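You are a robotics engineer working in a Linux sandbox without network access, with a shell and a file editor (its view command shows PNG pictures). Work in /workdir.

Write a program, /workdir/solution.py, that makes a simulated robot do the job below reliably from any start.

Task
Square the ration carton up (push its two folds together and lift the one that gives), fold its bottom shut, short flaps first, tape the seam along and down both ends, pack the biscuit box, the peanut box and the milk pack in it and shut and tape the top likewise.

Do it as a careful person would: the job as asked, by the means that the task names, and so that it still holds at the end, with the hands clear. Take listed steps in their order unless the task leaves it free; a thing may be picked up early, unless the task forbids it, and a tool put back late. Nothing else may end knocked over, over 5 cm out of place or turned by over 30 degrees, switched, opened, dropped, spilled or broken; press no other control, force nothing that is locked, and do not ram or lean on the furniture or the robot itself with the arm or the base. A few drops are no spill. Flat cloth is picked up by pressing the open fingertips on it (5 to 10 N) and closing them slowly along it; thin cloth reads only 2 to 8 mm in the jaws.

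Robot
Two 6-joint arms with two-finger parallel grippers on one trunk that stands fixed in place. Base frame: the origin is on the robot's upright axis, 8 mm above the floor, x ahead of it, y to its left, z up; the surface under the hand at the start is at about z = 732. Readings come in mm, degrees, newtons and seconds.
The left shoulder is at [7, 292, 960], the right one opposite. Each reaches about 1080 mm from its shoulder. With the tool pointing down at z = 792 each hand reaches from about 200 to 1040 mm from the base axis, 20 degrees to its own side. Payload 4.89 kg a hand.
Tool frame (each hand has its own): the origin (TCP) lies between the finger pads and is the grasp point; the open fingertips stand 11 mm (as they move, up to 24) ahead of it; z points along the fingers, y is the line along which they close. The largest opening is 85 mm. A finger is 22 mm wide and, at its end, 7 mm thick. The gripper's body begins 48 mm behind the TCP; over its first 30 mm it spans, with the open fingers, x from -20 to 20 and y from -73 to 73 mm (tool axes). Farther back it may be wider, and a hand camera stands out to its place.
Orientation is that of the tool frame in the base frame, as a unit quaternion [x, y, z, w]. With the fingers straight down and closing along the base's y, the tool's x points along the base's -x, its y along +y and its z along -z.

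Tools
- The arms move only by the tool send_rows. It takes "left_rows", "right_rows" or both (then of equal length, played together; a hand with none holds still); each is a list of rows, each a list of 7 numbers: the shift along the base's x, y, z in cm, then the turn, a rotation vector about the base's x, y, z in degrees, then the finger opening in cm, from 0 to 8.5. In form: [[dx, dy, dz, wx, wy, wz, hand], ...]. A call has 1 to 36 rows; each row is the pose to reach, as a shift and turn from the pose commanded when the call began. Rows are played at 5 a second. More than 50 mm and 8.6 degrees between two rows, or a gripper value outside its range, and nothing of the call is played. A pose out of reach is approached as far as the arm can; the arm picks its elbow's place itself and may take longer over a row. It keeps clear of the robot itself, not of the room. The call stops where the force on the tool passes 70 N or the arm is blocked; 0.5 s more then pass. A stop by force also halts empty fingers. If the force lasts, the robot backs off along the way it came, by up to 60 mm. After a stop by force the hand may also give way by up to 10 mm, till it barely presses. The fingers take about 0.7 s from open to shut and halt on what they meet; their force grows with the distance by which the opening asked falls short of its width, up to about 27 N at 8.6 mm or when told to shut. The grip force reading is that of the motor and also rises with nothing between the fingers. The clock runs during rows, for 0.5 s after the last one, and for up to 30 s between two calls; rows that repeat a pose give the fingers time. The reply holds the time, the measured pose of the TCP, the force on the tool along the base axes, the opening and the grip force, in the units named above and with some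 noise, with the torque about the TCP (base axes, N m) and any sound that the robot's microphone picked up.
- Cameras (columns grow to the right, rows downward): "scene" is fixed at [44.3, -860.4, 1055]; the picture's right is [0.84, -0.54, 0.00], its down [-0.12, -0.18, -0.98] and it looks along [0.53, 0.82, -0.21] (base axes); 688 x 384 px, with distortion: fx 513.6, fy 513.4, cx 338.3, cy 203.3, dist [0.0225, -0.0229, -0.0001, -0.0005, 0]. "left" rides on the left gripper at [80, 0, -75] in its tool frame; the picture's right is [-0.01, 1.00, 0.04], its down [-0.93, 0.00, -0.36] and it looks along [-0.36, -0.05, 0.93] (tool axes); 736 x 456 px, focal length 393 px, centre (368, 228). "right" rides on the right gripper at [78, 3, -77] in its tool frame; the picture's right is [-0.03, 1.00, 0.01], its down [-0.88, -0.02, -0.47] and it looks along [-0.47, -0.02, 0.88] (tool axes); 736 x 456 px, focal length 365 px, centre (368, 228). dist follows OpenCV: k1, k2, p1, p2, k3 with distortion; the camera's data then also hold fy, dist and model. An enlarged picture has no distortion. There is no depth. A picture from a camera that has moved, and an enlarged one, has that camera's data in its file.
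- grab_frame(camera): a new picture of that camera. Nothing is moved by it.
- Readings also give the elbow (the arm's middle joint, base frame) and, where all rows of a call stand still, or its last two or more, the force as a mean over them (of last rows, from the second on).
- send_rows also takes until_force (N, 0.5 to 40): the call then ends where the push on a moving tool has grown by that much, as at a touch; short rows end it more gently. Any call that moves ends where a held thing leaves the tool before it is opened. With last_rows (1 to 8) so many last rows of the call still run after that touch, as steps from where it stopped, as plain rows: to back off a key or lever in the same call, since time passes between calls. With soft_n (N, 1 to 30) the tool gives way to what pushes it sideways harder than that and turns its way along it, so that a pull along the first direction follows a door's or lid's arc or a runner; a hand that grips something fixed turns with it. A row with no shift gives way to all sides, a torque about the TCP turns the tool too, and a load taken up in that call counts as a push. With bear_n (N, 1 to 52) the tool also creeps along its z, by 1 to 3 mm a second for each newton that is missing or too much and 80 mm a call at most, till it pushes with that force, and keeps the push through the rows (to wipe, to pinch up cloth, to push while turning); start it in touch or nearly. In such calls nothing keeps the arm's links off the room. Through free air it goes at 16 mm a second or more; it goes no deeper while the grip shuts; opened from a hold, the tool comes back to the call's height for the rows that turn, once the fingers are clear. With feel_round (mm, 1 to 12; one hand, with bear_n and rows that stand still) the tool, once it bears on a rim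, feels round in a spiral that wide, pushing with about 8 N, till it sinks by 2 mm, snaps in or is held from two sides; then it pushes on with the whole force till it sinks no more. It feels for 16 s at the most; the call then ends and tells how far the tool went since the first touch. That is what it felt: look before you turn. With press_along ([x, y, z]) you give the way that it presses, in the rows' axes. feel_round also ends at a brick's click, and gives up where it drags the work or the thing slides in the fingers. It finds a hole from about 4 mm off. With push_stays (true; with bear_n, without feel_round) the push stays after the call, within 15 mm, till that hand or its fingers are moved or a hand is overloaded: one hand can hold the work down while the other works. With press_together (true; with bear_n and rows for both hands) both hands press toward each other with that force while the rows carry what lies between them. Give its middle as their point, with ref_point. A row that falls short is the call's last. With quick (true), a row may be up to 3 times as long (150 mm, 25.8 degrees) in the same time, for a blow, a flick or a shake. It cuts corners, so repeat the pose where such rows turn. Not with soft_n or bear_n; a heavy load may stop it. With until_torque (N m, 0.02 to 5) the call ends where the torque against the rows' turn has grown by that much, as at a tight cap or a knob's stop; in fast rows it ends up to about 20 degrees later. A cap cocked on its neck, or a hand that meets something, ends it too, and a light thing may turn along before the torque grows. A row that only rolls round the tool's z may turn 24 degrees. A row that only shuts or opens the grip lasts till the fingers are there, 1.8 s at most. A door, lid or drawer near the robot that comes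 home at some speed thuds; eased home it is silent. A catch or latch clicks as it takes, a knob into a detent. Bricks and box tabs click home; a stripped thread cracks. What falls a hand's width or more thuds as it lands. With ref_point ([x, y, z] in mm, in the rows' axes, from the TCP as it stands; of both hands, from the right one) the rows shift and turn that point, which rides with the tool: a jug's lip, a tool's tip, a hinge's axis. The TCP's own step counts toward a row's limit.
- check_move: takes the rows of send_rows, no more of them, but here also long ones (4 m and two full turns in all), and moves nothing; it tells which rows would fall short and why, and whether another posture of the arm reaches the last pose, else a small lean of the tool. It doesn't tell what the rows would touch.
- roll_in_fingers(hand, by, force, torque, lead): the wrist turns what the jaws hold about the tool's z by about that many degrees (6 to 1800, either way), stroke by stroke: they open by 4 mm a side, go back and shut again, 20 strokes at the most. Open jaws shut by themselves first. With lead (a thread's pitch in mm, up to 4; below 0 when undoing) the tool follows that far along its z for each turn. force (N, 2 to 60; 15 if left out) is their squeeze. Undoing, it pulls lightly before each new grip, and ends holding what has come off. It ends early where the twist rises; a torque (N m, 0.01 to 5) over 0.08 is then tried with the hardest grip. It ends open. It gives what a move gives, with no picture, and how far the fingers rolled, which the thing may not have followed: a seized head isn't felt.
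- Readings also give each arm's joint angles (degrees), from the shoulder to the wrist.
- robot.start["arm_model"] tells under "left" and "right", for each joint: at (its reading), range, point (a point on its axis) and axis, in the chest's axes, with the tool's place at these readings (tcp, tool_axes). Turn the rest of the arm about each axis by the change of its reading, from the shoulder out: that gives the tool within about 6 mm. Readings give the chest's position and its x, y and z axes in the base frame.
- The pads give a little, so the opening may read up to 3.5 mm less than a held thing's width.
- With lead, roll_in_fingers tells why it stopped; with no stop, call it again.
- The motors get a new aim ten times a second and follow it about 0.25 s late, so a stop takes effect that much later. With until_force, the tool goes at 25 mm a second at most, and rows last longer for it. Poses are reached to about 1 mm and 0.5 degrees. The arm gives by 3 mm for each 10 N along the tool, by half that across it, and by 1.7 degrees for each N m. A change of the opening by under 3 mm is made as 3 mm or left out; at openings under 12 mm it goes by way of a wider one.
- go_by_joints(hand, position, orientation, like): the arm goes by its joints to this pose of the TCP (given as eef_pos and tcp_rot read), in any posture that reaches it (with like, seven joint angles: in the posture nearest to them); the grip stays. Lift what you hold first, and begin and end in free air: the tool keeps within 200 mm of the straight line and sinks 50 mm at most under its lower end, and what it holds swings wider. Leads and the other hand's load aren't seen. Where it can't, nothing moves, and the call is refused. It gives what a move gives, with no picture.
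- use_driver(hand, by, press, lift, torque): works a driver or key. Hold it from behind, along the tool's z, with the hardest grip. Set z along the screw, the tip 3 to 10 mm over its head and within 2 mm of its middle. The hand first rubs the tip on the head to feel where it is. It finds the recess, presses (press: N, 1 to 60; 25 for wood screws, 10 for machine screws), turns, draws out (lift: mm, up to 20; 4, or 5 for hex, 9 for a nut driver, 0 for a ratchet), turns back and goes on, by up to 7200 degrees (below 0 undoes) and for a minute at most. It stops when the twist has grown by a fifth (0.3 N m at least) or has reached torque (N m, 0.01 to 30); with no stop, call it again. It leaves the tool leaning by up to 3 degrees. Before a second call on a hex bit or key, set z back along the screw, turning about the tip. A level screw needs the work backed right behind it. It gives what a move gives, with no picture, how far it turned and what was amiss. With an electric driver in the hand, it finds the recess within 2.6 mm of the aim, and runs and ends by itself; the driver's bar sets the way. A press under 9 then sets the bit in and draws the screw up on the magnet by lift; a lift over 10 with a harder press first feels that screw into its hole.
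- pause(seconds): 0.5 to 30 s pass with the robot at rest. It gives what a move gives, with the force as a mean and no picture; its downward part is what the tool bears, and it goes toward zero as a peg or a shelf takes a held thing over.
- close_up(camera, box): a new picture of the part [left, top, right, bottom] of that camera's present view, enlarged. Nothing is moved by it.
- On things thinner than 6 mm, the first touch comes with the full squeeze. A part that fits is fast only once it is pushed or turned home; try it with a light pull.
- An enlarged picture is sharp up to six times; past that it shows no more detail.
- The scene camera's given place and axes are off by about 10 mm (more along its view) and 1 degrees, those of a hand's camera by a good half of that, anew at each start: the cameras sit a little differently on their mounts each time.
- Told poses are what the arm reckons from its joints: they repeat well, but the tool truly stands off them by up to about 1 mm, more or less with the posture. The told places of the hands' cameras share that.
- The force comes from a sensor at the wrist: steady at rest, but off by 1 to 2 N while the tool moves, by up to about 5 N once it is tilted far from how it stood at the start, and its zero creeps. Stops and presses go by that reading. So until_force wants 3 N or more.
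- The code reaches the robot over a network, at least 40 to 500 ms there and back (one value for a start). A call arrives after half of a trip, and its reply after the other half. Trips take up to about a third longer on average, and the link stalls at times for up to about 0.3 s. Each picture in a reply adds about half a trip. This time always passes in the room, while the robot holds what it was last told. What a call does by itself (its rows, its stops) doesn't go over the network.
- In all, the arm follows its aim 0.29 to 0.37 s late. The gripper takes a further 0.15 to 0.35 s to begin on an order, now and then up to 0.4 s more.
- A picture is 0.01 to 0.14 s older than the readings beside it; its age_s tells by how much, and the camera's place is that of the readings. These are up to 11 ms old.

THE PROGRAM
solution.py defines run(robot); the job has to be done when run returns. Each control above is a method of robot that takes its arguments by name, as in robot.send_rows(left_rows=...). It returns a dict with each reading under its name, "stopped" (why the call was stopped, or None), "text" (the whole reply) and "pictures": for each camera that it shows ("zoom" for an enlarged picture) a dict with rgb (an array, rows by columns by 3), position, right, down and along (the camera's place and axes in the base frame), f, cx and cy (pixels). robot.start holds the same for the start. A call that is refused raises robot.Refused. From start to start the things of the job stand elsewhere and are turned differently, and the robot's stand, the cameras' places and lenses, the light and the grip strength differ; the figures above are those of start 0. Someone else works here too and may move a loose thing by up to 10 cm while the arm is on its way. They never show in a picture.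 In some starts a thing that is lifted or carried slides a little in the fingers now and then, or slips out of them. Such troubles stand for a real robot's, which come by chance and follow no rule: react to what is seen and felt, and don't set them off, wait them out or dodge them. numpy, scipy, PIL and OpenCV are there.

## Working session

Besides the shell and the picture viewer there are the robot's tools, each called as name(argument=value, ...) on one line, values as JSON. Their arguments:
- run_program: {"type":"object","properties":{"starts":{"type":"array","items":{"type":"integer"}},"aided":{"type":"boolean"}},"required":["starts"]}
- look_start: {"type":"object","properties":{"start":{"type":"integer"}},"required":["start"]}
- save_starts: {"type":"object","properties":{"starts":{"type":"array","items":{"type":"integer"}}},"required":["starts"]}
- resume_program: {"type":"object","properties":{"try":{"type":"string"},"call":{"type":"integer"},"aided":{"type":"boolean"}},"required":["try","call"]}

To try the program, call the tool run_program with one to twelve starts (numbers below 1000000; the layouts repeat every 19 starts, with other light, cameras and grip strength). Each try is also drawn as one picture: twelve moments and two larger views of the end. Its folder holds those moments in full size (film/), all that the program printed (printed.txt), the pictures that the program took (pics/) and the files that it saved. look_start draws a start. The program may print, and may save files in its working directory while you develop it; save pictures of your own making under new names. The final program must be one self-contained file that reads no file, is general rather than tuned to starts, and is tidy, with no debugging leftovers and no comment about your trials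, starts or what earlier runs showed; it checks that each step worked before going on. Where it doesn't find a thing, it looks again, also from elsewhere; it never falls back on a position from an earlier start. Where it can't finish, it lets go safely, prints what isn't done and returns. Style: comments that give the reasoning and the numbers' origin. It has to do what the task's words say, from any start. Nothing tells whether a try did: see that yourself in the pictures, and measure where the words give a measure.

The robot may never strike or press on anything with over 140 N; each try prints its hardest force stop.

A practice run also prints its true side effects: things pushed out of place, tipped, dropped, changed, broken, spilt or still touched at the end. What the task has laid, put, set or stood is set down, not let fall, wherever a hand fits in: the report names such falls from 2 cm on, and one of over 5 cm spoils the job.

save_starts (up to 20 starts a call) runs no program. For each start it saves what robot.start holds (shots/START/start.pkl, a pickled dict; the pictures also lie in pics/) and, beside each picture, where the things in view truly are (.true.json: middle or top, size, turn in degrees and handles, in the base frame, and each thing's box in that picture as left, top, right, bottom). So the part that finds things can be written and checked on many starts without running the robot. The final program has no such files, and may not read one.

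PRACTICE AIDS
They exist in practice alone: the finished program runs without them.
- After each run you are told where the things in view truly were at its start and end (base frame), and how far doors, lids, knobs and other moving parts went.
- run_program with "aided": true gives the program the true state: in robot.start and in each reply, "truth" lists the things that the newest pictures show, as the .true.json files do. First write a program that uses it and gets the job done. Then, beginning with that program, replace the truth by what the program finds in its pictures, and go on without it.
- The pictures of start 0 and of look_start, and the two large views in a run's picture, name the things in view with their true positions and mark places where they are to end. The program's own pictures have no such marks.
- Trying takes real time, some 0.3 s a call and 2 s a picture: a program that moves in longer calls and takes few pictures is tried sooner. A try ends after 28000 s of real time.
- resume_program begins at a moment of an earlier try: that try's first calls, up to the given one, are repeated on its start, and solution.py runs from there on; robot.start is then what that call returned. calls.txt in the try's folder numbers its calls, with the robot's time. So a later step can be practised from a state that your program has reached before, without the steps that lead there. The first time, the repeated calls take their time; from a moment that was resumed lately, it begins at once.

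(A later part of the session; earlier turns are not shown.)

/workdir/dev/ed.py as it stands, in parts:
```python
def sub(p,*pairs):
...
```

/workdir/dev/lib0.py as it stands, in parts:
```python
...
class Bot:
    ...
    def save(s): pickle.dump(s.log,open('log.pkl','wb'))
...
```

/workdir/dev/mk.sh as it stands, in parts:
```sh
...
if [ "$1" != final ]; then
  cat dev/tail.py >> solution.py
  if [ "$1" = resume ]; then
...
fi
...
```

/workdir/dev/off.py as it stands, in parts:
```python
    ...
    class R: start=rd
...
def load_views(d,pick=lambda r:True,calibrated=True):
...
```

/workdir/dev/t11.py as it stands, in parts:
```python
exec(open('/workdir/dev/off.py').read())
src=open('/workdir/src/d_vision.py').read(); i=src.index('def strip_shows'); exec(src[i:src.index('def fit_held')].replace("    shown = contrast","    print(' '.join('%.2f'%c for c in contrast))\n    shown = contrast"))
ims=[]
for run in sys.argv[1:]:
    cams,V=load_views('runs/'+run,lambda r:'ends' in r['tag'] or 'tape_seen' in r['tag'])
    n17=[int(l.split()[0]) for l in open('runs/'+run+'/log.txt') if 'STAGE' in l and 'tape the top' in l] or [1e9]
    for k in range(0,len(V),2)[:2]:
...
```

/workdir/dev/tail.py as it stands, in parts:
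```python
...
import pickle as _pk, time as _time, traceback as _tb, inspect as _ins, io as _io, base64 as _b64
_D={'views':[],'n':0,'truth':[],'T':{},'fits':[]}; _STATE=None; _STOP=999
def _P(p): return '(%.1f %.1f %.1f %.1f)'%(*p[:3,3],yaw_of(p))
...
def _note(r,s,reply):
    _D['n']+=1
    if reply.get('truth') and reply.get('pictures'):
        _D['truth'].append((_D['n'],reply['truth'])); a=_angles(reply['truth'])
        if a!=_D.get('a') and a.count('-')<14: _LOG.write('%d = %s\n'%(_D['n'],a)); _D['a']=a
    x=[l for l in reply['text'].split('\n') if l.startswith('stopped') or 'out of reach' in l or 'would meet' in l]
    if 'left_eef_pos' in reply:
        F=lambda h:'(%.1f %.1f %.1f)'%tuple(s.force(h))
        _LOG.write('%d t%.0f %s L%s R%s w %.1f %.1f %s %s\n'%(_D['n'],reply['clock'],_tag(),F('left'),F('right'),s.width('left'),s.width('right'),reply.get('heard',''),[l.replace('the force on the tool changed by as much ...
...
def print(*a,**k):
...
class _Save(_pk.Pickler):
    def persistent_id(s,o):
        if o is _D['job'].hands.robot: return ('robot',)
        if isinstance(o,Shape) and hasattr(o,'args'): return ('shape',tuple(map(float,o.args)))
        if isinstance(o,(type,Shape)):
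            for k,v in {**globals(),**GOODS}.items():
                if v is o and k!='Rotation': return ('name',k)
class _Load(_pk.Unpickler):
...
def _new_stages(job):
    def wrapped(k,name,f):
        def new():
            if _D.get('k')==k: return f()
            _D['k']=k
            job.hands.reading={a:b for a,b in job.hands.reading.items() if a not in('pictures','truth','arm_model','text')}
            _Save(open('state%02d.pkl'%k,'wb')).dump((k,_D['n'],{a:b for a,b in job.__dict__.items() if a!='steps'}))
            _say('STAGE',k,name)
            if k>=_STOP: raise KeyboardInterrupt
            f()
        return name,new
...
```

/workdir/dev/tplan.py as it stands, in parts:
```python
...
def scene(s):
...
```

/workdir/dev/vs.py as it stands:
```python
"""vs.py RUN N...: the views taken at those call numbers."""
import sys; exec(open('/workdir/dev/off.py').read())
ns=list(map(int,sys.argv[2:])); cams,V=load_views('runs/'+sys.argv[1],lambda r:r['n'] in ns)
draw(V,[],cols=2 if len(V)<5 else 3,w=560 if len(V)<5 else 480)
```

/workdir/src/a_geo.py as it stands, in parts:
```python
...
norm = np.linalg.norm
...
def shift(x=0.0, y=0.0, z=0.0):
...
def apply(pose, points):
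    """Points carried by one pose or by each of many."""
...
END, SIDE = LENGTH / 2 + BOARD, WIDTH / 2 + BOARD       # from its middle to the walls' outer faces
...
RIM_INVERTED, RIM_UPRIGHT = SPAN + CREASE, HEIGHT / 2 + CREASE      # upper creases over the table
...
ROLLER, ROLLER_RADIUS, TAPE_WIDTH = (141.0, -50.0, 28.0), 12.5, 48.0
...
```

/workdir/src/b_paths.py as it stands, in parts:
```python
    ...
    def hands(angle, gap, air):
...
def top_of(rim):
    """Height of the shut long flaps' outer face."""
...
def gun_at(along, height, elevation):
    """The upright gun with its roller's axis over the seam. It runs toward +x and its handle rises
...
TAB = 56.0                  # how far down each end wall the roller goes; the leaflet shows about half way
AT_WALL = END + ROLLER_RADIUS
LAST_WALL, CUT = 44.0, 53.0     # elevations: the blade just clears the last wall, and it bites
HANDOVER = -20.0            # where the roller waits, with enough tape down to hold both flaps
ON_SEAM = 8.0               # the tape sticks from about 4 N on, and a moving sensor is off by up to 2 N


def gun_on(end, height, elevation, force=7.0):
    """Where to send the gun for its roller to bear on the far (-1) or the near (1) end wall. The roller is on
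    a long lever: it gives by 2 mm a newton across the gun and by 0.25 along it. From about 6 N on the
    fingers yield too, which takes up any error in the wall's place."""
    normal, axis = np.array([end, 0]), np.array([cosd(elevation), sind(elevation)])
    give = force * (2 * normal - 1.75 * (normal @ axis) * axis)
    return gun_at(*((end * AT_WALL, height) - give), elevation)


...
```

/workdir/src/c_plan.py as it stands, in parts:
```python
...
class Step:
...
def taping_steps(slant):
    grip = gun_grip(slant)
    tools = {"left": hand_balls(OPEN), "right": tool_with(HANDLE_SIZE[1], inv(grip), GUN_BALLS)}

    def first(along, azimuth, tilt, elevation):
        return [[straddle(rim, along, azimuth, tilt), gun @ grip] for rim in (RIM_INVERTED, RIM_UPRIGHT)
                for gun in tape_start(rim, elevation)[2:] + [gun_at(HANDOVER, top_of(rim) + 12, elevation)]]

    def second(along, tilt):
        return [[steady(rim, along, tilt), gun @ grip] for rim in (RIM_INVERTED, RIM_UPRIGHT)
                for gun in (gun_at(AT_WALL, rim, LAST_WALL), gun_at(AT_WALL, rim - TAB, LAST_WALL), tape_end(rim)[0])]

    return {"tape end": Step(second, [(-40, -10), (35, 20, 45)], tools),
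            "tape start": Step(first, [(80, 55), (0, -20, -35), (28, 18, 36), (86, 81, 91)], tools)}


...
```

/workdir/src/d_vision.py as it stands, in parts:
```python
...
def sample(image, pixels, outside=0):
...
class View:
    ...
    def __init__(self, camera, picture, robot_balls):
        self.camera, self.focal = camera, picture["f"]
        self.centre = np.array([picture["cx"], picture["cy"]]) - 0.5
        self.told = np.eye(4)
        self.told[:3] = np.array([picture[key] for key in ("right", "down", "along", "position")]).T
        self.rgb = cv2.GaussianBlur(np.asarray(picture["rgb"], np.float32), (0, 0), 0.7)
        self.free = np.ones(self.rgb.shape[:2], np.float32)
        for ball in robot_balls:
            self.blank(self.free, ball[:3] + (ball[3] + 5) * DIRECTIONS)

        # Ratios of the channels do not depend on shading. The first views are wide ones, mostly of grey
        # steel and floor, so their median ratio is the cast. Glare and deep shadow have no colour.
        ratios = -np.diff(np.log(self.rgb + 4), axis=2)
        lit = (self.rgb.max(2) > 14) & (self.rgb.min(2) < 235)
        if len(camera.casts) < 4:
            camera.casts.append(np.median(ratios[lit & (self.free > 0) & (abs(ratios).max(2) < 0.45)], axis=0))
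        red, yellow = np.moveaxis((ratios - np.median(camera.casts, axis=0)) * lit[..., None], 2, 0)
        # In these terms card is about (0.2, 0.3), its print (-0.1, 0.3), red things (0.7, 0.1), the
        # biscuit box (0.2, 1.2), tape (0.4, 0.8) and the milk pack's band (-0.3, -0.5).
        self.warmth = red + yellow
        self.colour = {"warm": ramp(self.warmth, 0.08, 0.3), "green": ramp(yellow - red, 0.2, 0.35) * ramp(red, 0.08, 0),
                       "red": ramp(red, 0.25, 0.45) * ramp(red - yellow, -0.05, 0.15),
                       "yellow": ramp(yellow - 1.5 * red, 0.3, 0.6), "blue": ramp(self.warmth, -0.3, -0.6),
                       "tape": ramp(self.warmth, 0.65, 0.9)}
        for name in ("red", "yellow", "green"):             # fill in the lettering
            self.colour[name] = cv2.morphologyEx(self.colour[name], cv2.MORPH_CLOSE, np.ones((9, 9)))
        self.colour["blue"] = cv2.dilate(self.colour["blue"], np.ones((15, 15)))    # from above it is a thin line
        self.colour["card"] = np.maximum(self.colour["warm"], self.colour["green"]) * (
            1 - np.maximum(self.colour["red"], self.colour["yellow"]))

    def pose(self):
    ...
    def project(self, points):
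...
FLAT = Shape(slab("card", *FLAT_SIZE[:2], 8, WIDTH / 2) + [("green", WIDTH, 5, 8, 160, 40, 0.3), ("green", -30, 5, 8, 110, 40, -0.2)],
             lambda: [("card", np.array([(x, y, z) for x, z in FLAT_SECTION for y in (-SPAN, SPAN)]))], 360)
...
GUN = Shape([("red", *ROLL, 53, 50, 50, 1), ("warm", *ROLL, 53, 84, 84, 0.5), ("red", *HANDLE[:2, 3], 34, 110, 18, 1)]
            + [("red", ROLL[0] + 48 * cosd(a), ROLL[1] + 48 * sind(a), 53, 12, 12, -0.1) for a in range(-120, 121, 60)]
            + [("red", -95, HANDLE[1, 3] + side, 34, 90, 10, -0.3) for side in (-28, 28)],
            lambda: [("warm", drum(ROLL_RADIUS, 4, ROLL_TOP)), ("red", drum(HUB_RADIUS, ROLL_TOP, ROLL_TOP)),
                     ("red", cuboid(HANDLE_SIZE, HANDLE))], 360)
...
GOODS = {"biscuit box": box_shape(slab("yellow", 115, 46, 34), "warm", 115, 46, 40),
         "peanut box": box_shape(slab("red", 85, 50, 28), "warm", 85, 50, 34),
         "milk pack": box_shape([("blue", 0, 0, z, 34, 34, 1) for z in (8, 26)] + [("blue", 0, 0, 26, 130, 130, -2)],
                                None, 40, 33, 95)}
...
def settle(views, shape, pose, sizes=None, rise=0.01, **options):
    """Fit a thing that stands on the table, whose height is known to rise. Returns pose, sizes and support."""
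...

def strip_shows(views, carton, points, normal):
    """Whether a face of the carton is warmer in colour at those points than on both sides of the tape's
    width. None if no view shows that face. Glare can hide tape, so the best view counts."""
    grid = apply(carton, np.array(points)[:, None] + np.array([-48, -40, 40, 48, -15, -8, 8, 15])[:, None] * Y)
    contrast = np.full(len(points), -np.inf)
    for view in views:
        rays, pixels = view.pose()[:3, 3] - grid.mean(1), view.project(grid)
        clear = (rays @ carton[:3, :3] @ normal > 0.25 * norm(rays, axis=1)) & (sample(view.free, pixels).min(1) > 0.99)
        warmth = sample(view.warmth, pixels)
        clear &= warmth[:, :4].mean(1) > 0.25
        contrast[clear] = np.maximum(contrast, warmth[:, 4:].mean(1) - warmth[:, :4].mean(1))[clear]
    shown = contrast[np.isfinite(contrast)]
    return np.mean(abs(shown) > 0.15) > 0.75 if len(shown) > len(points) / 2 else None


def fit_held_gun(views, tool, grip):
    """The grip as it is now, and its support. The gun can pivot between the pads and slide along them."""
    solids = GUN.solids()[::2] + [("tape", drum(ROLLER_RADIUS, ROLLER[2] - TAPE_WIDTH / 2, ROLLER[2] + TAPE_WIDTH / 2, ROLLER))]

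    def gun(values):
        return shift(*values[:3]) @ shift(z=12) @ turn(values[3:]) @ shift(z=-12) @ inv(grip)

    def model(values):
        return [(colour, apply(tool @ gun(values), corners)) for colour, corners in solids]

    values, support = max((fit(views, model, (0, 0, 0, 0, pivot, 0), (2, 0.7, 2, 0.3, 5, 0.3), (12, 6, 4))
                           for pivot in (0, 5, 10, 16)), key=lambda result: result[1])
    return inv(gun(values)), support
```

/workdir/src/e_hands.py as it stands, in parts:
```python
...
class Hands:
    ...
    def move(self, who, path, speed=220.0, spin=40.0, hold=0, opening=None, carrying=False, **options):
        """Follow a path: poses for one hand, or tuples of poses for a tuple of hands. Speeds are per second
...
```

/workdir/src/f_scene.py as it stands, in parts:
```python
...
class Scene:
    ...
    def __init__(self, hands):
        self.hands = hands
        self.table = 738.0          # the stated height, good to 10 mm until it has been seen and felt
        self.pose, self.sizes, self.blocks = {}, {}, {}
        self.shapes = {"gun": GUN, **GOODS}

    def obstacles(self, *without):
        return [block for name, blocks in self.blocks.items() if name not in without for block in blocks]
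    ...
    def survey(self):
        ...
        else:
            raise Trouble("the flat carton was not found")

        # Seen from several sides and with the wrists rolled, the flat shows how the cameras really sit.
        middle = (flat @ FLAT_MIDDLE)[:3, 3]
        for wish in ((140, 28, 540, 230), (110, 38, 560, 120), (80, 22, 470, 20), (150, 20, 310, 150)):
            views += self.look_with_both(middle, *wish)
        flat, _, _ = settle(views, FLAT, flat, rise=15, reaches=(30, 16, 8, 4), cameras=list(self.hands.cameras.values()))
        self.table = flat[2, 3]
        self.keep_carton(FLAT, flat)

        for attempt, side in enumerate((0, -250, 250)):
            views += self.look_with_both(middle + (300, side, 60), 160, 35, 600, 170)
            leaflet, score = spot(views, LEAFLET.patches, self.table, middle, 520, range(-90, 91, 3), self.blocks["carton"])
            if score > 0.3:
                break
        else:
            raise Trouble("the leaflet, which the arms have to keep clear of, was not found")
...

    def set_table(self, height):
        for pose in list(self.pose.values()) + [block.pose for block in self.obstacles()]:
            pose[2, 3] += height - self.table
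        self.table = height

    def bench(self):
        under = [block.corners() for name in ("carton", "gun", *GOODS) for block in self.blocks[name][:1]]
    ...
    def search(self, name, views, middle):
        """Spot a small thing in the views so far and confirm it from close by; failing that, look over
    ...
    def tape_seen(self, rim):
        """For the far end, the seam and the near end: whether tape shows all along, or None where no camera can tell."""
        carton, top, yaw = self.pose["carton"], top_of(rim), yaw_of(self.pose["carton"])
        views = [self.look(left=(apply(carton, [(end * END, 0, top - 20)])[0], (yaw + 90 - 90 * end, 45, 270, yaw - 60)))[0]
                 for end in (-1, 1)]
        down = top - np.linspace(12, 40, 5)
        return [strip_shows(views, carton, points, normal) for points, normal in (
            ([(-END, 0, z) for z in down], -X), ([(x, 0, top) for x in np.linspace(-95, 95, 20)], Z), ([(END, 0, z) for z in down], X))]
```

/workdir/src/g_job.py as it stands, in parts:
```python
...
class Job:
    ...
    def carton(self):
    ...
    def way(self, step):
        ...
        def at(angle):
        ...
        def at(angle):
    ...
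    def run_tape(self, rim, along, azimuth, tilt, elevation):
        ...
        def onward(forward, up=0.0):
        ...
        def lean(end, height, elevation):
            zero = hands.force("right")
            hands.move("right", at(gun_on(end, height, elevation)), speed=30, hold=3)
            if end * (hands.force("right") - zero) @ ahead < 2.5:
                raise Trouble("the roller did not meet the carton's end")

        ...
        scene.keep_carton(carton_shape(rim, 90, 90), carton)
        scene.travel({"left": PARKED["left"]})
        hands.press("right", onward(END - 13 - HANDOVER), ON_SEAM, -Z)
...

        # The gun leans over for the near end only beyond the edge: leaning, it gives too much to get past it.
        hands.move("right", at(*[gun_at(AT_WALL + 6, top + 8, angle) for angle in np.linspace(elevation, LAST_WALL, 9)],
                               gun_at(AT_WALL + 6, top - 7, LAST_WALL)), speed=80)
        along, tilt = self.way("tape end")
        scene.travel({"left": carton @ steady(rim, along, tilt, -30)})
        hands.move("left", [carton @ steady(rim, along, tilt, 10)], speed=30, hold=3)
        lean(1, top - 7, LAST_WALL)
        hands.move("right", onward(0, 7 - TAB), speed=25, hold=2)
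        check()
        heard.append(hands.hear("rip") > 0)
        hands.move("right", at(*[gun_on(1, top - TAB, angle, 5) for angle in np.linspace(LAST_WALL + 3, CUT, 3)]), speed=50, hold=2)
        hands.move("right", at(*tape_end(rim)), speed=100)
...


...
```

View /workdir/dev/m.png

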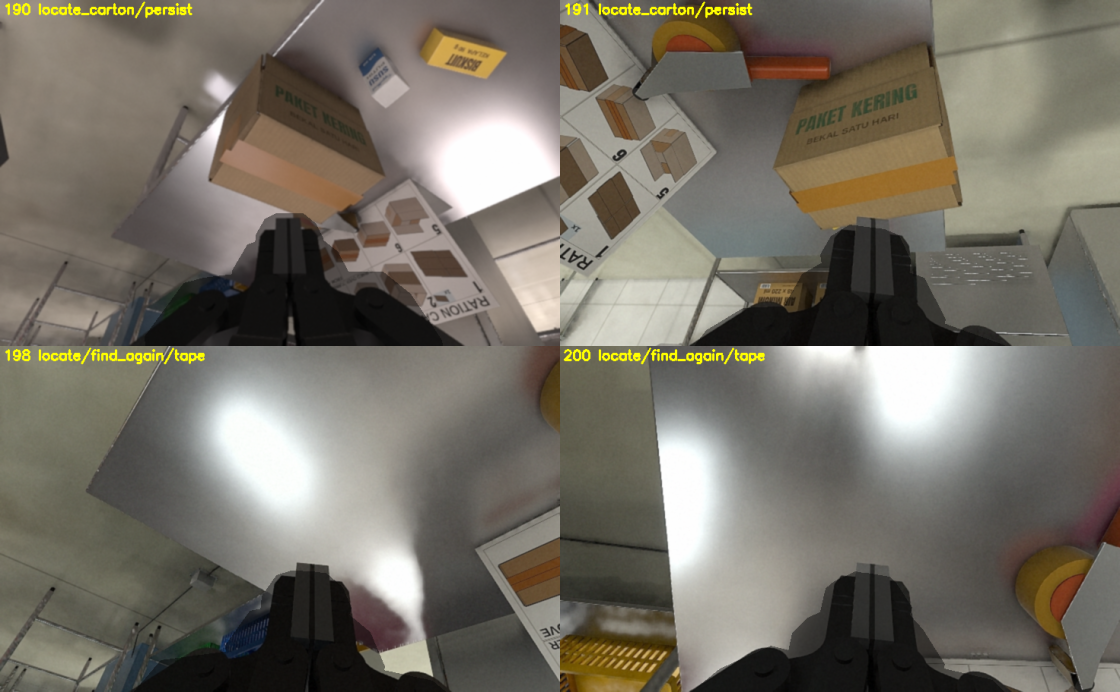

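```bash
cd /workdir && cat dev/ed.py && cat > /tmp/e.py <<'EOF'
exec(open('/workdir/dev/ed.py').read())
p='/workdir/src/d_vision.py'
s=open(p).read(); i=s.index('def strip_shows'); j=s.index('def fit_held_gun')
s=s[:i]+'''def strip_shows(views, carton, points, normal):
    """Whether a face of the carton changes its colour alike at both edges of the tape's track through those
    points. None if no view shows that face. Glare can hide tape, so the best view counts."""
    across = TAPE_WIDTH / 2 + np.array([-10, -6, 6, 10])
    grid = apply(carton, np.array(points)[:, None] + np.append(across, -across)[:, None] * Y)
    contrast = np.full(len(points), -np.inf)
    for view in views:
        rays, pixels = view.pose()[:3, 3] - grid.mean(1), view.project(grid)
        clear = (rays @ carton[:3, :3] @ normal > 0.25 * norm(rays, axis=1)) & (sample(view.free, pixels).min(1) > 0.99)
        steps = np.diff(np.log(sample(view.rgb, pixels) + 4).reshape(-1, 2, 2, 2, 3).mean(3), axis=2)[:, :, 0]
        contrast[clear] = np.maximum(contrast, np.sqrt(np.maximum(steps.prod(1).sum(1), 0)))[clear]
    shown = contrast[np.isfinite(contrast)]
    return np.mean(shown > 0.09) > 0.75 if len(shown) > len(points) / 2 else None


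'''+s[j:]
open(p,'w').write(s)
EOF
python3 /tmp/e.py; sed -i 's/self.warmth/warmth/g' src/d_vision.py; ls runs | tr '\n' ' '; OMP_NUM_THREADS=1 python3 dev/t11.py 036_start0 036_start3 036_start13 033_start0 034_start0 035_start0
```

```text
def sub(p,*pairs):
    p='/workdir/'+p; s=open(p).read()
    for a,b in zip(pairs[::2],pairs[1::2]):
        assert s.count(a)==1,(p,a,s.count(a)); s=s.replace(a,b)
    open(p,'w').write(s)
def between(p,a,b,new):
    p='/workdir/'+p; s=open(p).read(); assert s.count(a)==1,(a,s.count(a)); i=s.index(a); j=s.index(b,i+len(a)) if b else len(s)
    open(p,'w').write(s[:i]+new+s[j:])
002_start0 003_start0 004_start0 005_start0 006_start0 007_start0 008_start5 009_start9 010_start9 011_start9 012_start9 013_start9 014_start5 015_start9 016_start9 017_start9 018_start9 019_start9 020_start9 021_start9 022_start9 023_start9 026_start1 026_start10 026_start18 026_start5 026_start6 026_start7 026_start8 026_start9 027_start0 027_start12 027_start16 027_start3 027_start5 027_start8 028_start0 028_start13 028_start9 029_start13 030_start0 030_start9 031_start0 031_start9 032_start0 033_start0 034_start0 035_start0 036_start0 036_start13 036_start3 036_start9 0.61 0.60 0.57 0.62 0.65
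0.35 0.31 0.32 0.31 0.29 0.27 0.26 0.25 0.25 0.24 0.22 0.20 0.18 0.18 0.17 0.15 0.41 0.40 0.43 0.48
1.11 1.05 0.90 0.92 0.91
036_start0 [np.True_, np.True_, np.True_]
0.68 0.67 0.68 0.69 0.68
0.29 0.28 0.26 0.25 0.26 0.25 0.26 0.25 0.25 0.24 0.25 0.24 0.24 0.23 0.23 0.23 0.33 0.39 0.43 0.46
0.92 0.82 0.74 0.71 0.72
036_start0 [np.True_, np.True_, np.True_]
0.18 0.18 0.18 0.21 0.25
0.54 0.57 0.59 0.59 0.56 0.58 0.60 0.57 0.53 0.50 0.44 0.38 0.36 0.36 0.38 0.30 0.25 0.21 0.17 0.16
0.69 0.65 0.55 0.54 0.03
036_start3 [np.True_, np.True_, np.True_]
0.17 0.13 0.15 0.16 0.18
0.51 0.55 0.58 0.59 0.57 0.60 0.57 0.55 0.55 0.53 0.45 0.40 0.37 0.35 0.37 0.31 0.27 0.20 0.18 0.17
0.71 0.60 0.52 0.51 0.51
036_start3 [np.True_, np.True_, np.True_]
0.17 0.11 0.10 0.15 0.20
0.39 0.62 0.79 0.89 0.94 0.92 0.81 0.64 0.46 0.33 0.20 0.53 0.53 0.52 0.54 0.48 0.43 0.42 0.43 0.45
0.64 0.61 0.58 0.58 0.57
036_start13 [np.True_, np.True_, np.True_]
0.12 0.10 0.12 0.14 0.18
0.34 0.56 0.74 0.87 0.98 1.00 0.94 0.79 0.60 0.45 0.26 0.53 0.52 0.53 0.54 0.48 0.47 0.45 0.43 0.42
0.64 0.60 0.57 0.55 0.57
036_start13 [np.True_, np.True_, np.True_]
0.27 0.15 0.00 0.00 0.00
0.72 0.73 0.77 0.78 0.76 0.76 0.75 0.76 0.71 0.67 0.64 0.57 0.51 0.44 0.40 0.83 0.80 0.82 0.84 0.85
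0.00 0.00 0.09 0.00 0.00
033_start0 [np.False_, np.True_, np.False_]
0.38 0.35 0.00 0.00 0.00
0.25 0.21 0.19 0.20 0.18 0.18 0.19 0.18 0.19 0.24 -inf -inf -inf -inf -inf 0.29 0.70 0.71 0.73 0.69
0.08 0.00 0.02 0.06 0.13
033_start0 [np.False_, np.True_, np.False_]
0.00 0.00 0.00 0.00 0.02
0.70 0.78 0.81 0.77 0.82 0.79 0.78 0.76 0.73 0.68 0.63 0.54 0.49 0.43 0.36 0.81 0.85 0.86 0.86 0.85
0.69 0.68 0.63 0.60 0.59
035_start0 [np.False_, np.True_, np.True_]
```

```bash
cd /workdir && cat > dev/tabs.py <<'EOF'
"""tabs.py RUN...: tab lengths from the checking views, and the wall forces."""
exec(open('/workdir/dev/off.py').read())
def contrast(views,carton,points,normal):
    across = TAPE_WIDTH / 2 + np.array([-10, -6, 6, 10])
    grid = apply(carton, np.array(points)[:, None] + np.append(across, -across)[:, None] * Y); c=np.full(len(points),-1.0)
    for view in views:
        rays, pixels = view.pose()[:3, 3] - grid.mean(1), view.project(grid)
        clear = (rays @ carton[:3, :3] @ normal > 0.2 * norm(rays, axis=1)) & (sample(view.free, pixels).min(1) > 0.99)
        steps = np.diff(np.log(sample(view.rgb, pixels) + 4).reshape(-1, 2, 2, 2, 3).mean(3), axis=2)[:, :, 0]
        c[clear] = np.maximum(c, np.sqrt(np.maximum(steps.prod(1).sum(1), 0)))[clear]
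    return c
ims=[]
for run in sys.argv[1:]:
    cams,V=load_views('runs/'+run,lambda r:'tape_seen' in r['tag']); L=open('runs/'+run+'/log.txt').read().split('\n')
    n17=[int(l.split()[0]) for l in L if 'STAGE' in l and 'tape the top' in l] or [1e9]
    F=lambda l:np.array(re.search(r'R\((.*?)\)',l)[1].split(),float); M=[l for l in L if ' R(' in l]
    fs=['%.1f>%.1f w%s'%(norm((F(M[i])-F(M[i-1]))[:2]),norm((F(M[i+1])-F(M[i-1]))[:2]),re.search(r' w \S+ (\S+)',M[i+1])[1]) for i,l in enumerate(M[:-1]) if ' lean/' in l]
    for k in range(0,len(V),2):
        views=V[k:k+2]; carton=views[0].r['known']['carton']; top=top_of(RIM_INVERTED if views[0].r['n']<n17[0] else RIM_UPRIGHT)
        out=[]; row=[]
        for v,e in zip(views,(-1,1)):
            d=np.arange(8,100); c=contrast(views,carton,[(e*END,0,top-z) for z in d],e*X); ref=np.median(c[:20])
            out.append('%s mm (%.2f)'%(d[np.argmax(np.append(c[:-1]<0.45*ref,True)&(d>20))] if ref>0 else '?',ref))
            zz,yy=np.meshgrid(np.arange(0,100),np.arange(-45,45)); P=apply(carton,np.dstack([0*zz+e*END,yy,top-zz]))
            row.append(sample(v.rgb,v.project(P))[:,::e])
        xx,yy=np.meshgrid(np.arange(-108,108),np.arange(-45,45)); row.insert(1,sample(views[0].rgb,views[0].project(apply(carton,np.dstack([xx,yy,0*xx+top])))))
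        im=(255*(np.hstack(row)/255)**0.6).astype(np.uint8); im[::4,[50,-50]]=255; im=np.ascontiguousarray(np.pad(im,((2,2),(4,4),(0,0)))); cv2.putText(im,run,(110,14),0,0.4,(0,0,255),1); ims.append(im)
        print(run,out,fs[k:k+2])
ims+=[0*ims[0]]*(-len(ims)%2)
Image.fromarray(np.vstack([np.hstack(ims[i:i+2]) for i in range(0,len(ims),2)])).save('dev/m.png')
EOF
OMP_NUM_THREADS=1 python3 dev/tabs.py 036_start0 036_start3 036_start13
```

```text
036_start0 ['62 mm (0.60)', '62 mm (1.06)'] ['5.4>4.1 w22.1', '5.2>4.9 w23.2']
036_start0 ['99 mm (0.68)', '99 mm (0.86)'] ['5.2>4.8 w22.1', '6.5>5.9 w22.8']
036_start3 ['63 mm (0.17)', '38 mm (0.66)'] ['5.9>4.7 w22.4', '4.7>3.3 w23.2']
036_start3 ['62 mm (0.15)', '56 mm (0.63)'] ['5.4>4.5 w22.4', '4.1>3.3 w23.2']
036_start3 ['61 mm (0.16)', '57 mm (0.70)'] ['6.2>5.4 w22.4', '4.3>4.1 w23.2']
036_start13 ['59 mm (0.13)', '59 mm (0.62)'] ['6.1>5.2 w22.0', '6.2>5.3 w22.8']
036_start13 ['61 mm (0.11)', '59 mm (0.60)'] ['5.5>3.9 w22.0', '6.1>5.3 w22.5']
036_start13 ['61 mm (0.11)', '59 mm (0.63)'] ['6.8>5.6 w22.5', '5.9>5.0 w22.8']
036_start13 ['61 mm (0.11)', '59 mm (0.67)'] ['5.7>5.3 w22.0', '6.3>5.7 w22.5']
```

View /workdir/dev/m.png

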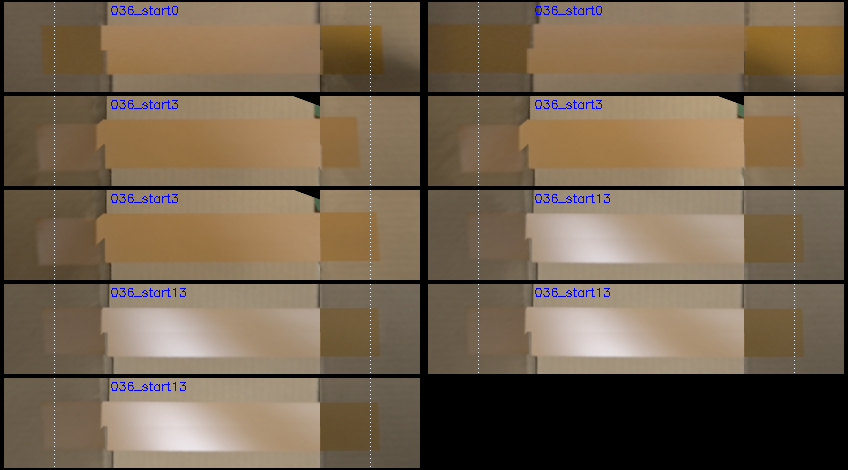

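```bash
cd /workdir && cat > /tmp/e.py <<'EOF'
exec(open('/workdir/dev/ed.py').read())
sub('src/b_paths.py','''LAST_WALL, CUT = 44.0, 53.0     # elevations: the blade just clears the last wall, and it bites''',
'''BLADE_CLEAR, CUT = 44.0, 53.0   # elevations: the blade just clears the last wall, and it bites''',
'''def gun_on(end, height, elevation, force=7.0):''','''def gun_on(end, height, elevation, force):''')
sub('src/c_plan.py','''    def second(along, tilt):''','''    def second(along, tilt, elevation):''',
'''gun_at(AT_WALL, rim, LAST_WALL), gun_at(AT_WALL, rim - TAB, LAST_WALL)''','''gun_at(AT_WALL, rim, elevation), gun_at(AT_WALL, rim - TAB, elevation)''',
'''[(-40, -10), (35, 20, 45)]''','''[(-40, -10), (35, 20, 45), (38, 41, BLADE_CLEAR)]''')
sub('src/g_job.py','''at(gun_on(end, height, elevation)), speed=30''','''at(gun_on(end, height, elevation, ON_END)), speed=30''',
'''        hands.move("right", at(*[gun_at(AT_WALL + 6, top + 8, angle) for angle in np.linspace(elevation, LAST_WALL, 9)],
                               gun_at(AT_WALL + 6, top - 7, LAST_WALL)), speed=80)
        along, tilt = self.way("tape end")
''','''        along, tilt, low = self.way("tape end")
        hands.move("right", at(*[gun_at(AT_WALL + 6, top + 8, angle) for angle in np.linspace(elevation, low, 9)],
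                               gun_at(AT_WALL + 6, top - 7, low)), speed=80)
''','''        lean(1, top - 7, LAST_WALL)
        hands.move("right", onward(0, 7 - TAB), speed=25, hold=2)
''','''        lean(1, top - 7, low)
        # Rolling down, the tape's drag lifts the roller off, so it bears harder as far as the blade allows.
        hands.move("right", at(gun_on(1, top - TAB, low, ON_END + 1 + (BLADE_CLEAR - low) / 2)), speed=25, hold=2)
''','''np.linspace(LAST_WALL + 3, CUT, 3)''','''np.linspace(BLADE_CLEAR + 3, CUT, 3)''')
sub('src/b_paths.py','''ON_SEAM = 8.0               # the tape''','''ON_SEAM, ON_END = 8.0, 7.0  # the tape''')
sub('src/f_scene.py','np.linspace(12, 40, 5)','np.linspace(12, 52, 8)')
EOF
python3 /tmp/e.py; dev/mk.sh; grep -h '# fit locate/' runs/036_start{0,3,9,13}/log.txt | awk '{n=split($0,a,"from"); print a[1]}' | cut -d' ' -f1,5- | head -70 | paste - - | cut -c1-150
```

```text
28 (466.4 -619.9 732.5 31.7) [] 0.86 	34 (341.1 39.1 732.5 13.6) [121.2  48.6  39.5] 0.89 
40 (453.1 113.5 732.5 12.1) [89.4 52.5 33.2] 0.81 	46 (619.4 23.0 732.5 41.4) [39.5 31.3 92. ] 0.77 
140 (467.0 -620.0 731.0 31.8) [] 0.88 	251 (340.9 38.8 731.0 13.4) [120.5  48.3  42. ] 0.81 
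271 (452.7 113.0 731.0 12.1) [89.2 52.7 35. ] 0.82 	291 (619.6 23.0 731.0 41.8) [39.7 31.4 93.3] 0.74 
340 (467.9 -618.6 731.0 32.5) [] 0.89 	28 (543.8 -522.4 750.9 -11.2) [] 0.75 
34 (398.7 206.9 750.9 132.0) [111.2  44.7  38.2] 0.91 	40 (506.0 220.5 750.9 43.8) [82.4 47.7 31.1] 0.83 
46 (429.4 64.0 750.9 28.2) [38.7 30.2 91.6] 0.83 	136 (544.9 -522.4 748.5 -11.1) [] 0.83 
197 (549.1 -523.0 748.5 -11.3) [] 0.80 	255 (553.1 -523.1 748.5 -11.4) [] 0.80 
313 (557.1 -524.1 748.5 -11.5) [] 0.81 	28 (660.3 -576.6 734.0 -25.4) [] 0.80 
34 (840.6 88.9 734.0 15.4) [108.6  43.9  39.8] 0.95 	40 (834.8 227.5 734.0 132.8) [79.8 47.3 33.4] 0.98 
46 (738.2 8.4 734.0 81.2) [ 42.6  33.9 102.5] 0.96 	133 (659.5 -576.4 737.0 -25.5) [] 0.64 
139 (660.8 -576.6 737.0 -25.7) [] 0.56 	139 (659.7 -576.5 737.0 -25.5) [] 0.58 
147 (659.3 -576.3 737.0 -25.5) [] 0.67 	153 (660.7 -576.8 737.0 -25.9) [] 0.55 
153 (659.6 -576.4 737.0 -25.5) [] 0.57 	200 (752.8 -450.8 737.0 102.3) [] 0.01 
206 (775.8 -455.2 737.0 -69.6) [] 0.05 	206 (783.8 -458.6 737.0 -65.5) [] 0.02 
216 (815.1 -325.4 737.0 -47.0) [] 0.20 	222 (722.7 -297.0 737.0 142.5) [] 0.04 
222 (814.9 -325.7 737.0 -46.2) [] 0.20 	230 (814.7 -326.1 737.0 -46.0) [] 0.22 
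236 (815.9 -324.9 737.0 -46.3) [] 0.21 	236 (814.7 -325.2 737.0 -46.7) [] 0.20 
244 (776.1 -315.2 737.0 133.9) [] 0.08 	250 (686.6 -260.9 737.0 155.1) [] 0.05 
250 (815.2 -325.1 737.0 -47.3) [] 0.20 	258 (815.2 -325.3 737.0 -47.9) [] 0.20 
264 (816.2 -325.4 737.0 -47.0) [] 0.22 	264 (815.8 -325.3 737.0 -47.6) [] 0.20 
272 (814.4 -325.6 737.0 -47.4) [] 0.20 	278 (668.9 -258.0 737.0 159.1) [] 0.07 
278 (814.9 -325.5 737.0 -46.7) [] 0.19 	286 (966.2 -408.5 737.0 -29.4) [] 0.08 
292 (999.5 -501.6 737.0 -131.3) [] 0.07 	292 (1020.7 -385.1 737.0 -133.2) [] 0.08 
304 (754.6 -451.0 737.0 102.1) [] 0.02 	310 (775.6 -454.9 737.0 -69.3) [] 0.04 
310 (790.4 -461.3 737.0 -62.3) [] 0.02 	320 (815.1 -326.1 737.0 -46.1) [] 0.19 
326 (815.0 -326.5 737.0 -44.0) [] 0.22 	326 (815.0 -326.2 737.0 -45.3) [] 0.20 
334 (814.6 -326.2 737.0 -46.0) [] 0.21 	340 (706.9 -269.1 737.0 154.1) [] 0.06 
340 (814.9 -325.9 737.0 -46.2) [] 0.21 	348 (815.0 -324.3 737.0 -49.5) [] 0.22 
354 (685.9 -265.3 737.0 157.8) [] 0.06 	354 (814.7 -325.8 737.0 -46.2) [] 0.22 
362 (815.3 -325.0 737.0 -48.2) [] 0.19 	368 (816.2 -325.3 737.0 -47.0) [] 0.22 
368 (815.8 -325.0 737.0 -48.2) [] 0.20 	376 (815.0 -326.0 737.0 -46.4) [] 0.20 
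382 (725.0 -298.4 737.0 142.3) [] 0.04 	382 (815.3 -326.5 737.0 -45.1) [] 0.21 
390 (814.9 -324.3 737.0 -49.4) [] 0.18 	396 (667.5 -256.6 737.0 158.0) [] 0.07 
396 (815.7 -324.3 737.0 -49.0) [] 0.17 	408 (755.9 -450.7 737.0 101.9) [] 0.02 
```

```bash
cd /workdir && cat > /tmp/e.py <<'EOF'
exec(open('/workdir/dev/ed.py').read())
sub('src/f_scene.py','''        self.shapes = {"gun": GUN, **GOODS}
''','''        self.shapes = {"gun": GUN, **GOODS}
        self.calibration = None     # the views of the flat, and its pose in them
''','''        self.table = flat[2, 3]
''','''        self.table, self.calibration = flat[2, 3], (views[:], flat.copy())
''','''    def set_table(self, height):
''','''    def set_table(self, height):
        """Take over the height that was felt, which also tells how far forward the cameras sit."""
        if self.calibration:
            (views, flat), self.calibration = self.calibration, None
            settle(views, FLAT, shift(z=height - flat[2, 3]) @ flat, cameras=list(self.hands.cameras.values()))
''')
sub('dev/tail.py','''        if isinstance(o,Shape) and hasattr''','''        if o is not None and o is _D['job'].scene.calibration: return ('name','_NONE')
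        if isinstance(o,Shape) and hasattr''','''_STATE=None; _STOP=999''','''_STATE=_NONE=None; _STOP=999''',
'''    def wrapped(k,name,f):
        def new():
            if _D.get('k')==k: return f()''','''    def wrapped(k,name,f):
        def new():
            if _D['n']>750: raise KeyboardInterrupt
            if _D.get('k')==k: return f()''',
'''        if a!=_D.get('a') and''','''        for t in reply['truth']:
            if 'carton' not in t['name']:
                c=(np.array(t['centre']),t.get('yaw'),t.get('tilt')); o=_D['T'].get(t['name'],c); _D['T'][t['name']]=c
                if norm(o[0]-c[0])>12: _LOG.write('%d = MOVED %s %s -> %s\\n'%(_D['n'],t['name'],o,c))
        if a!=_D.get('a') and''')
EOF
python3 /tmp/e.py; dev/mk.sh
```

```text
(no output)
```

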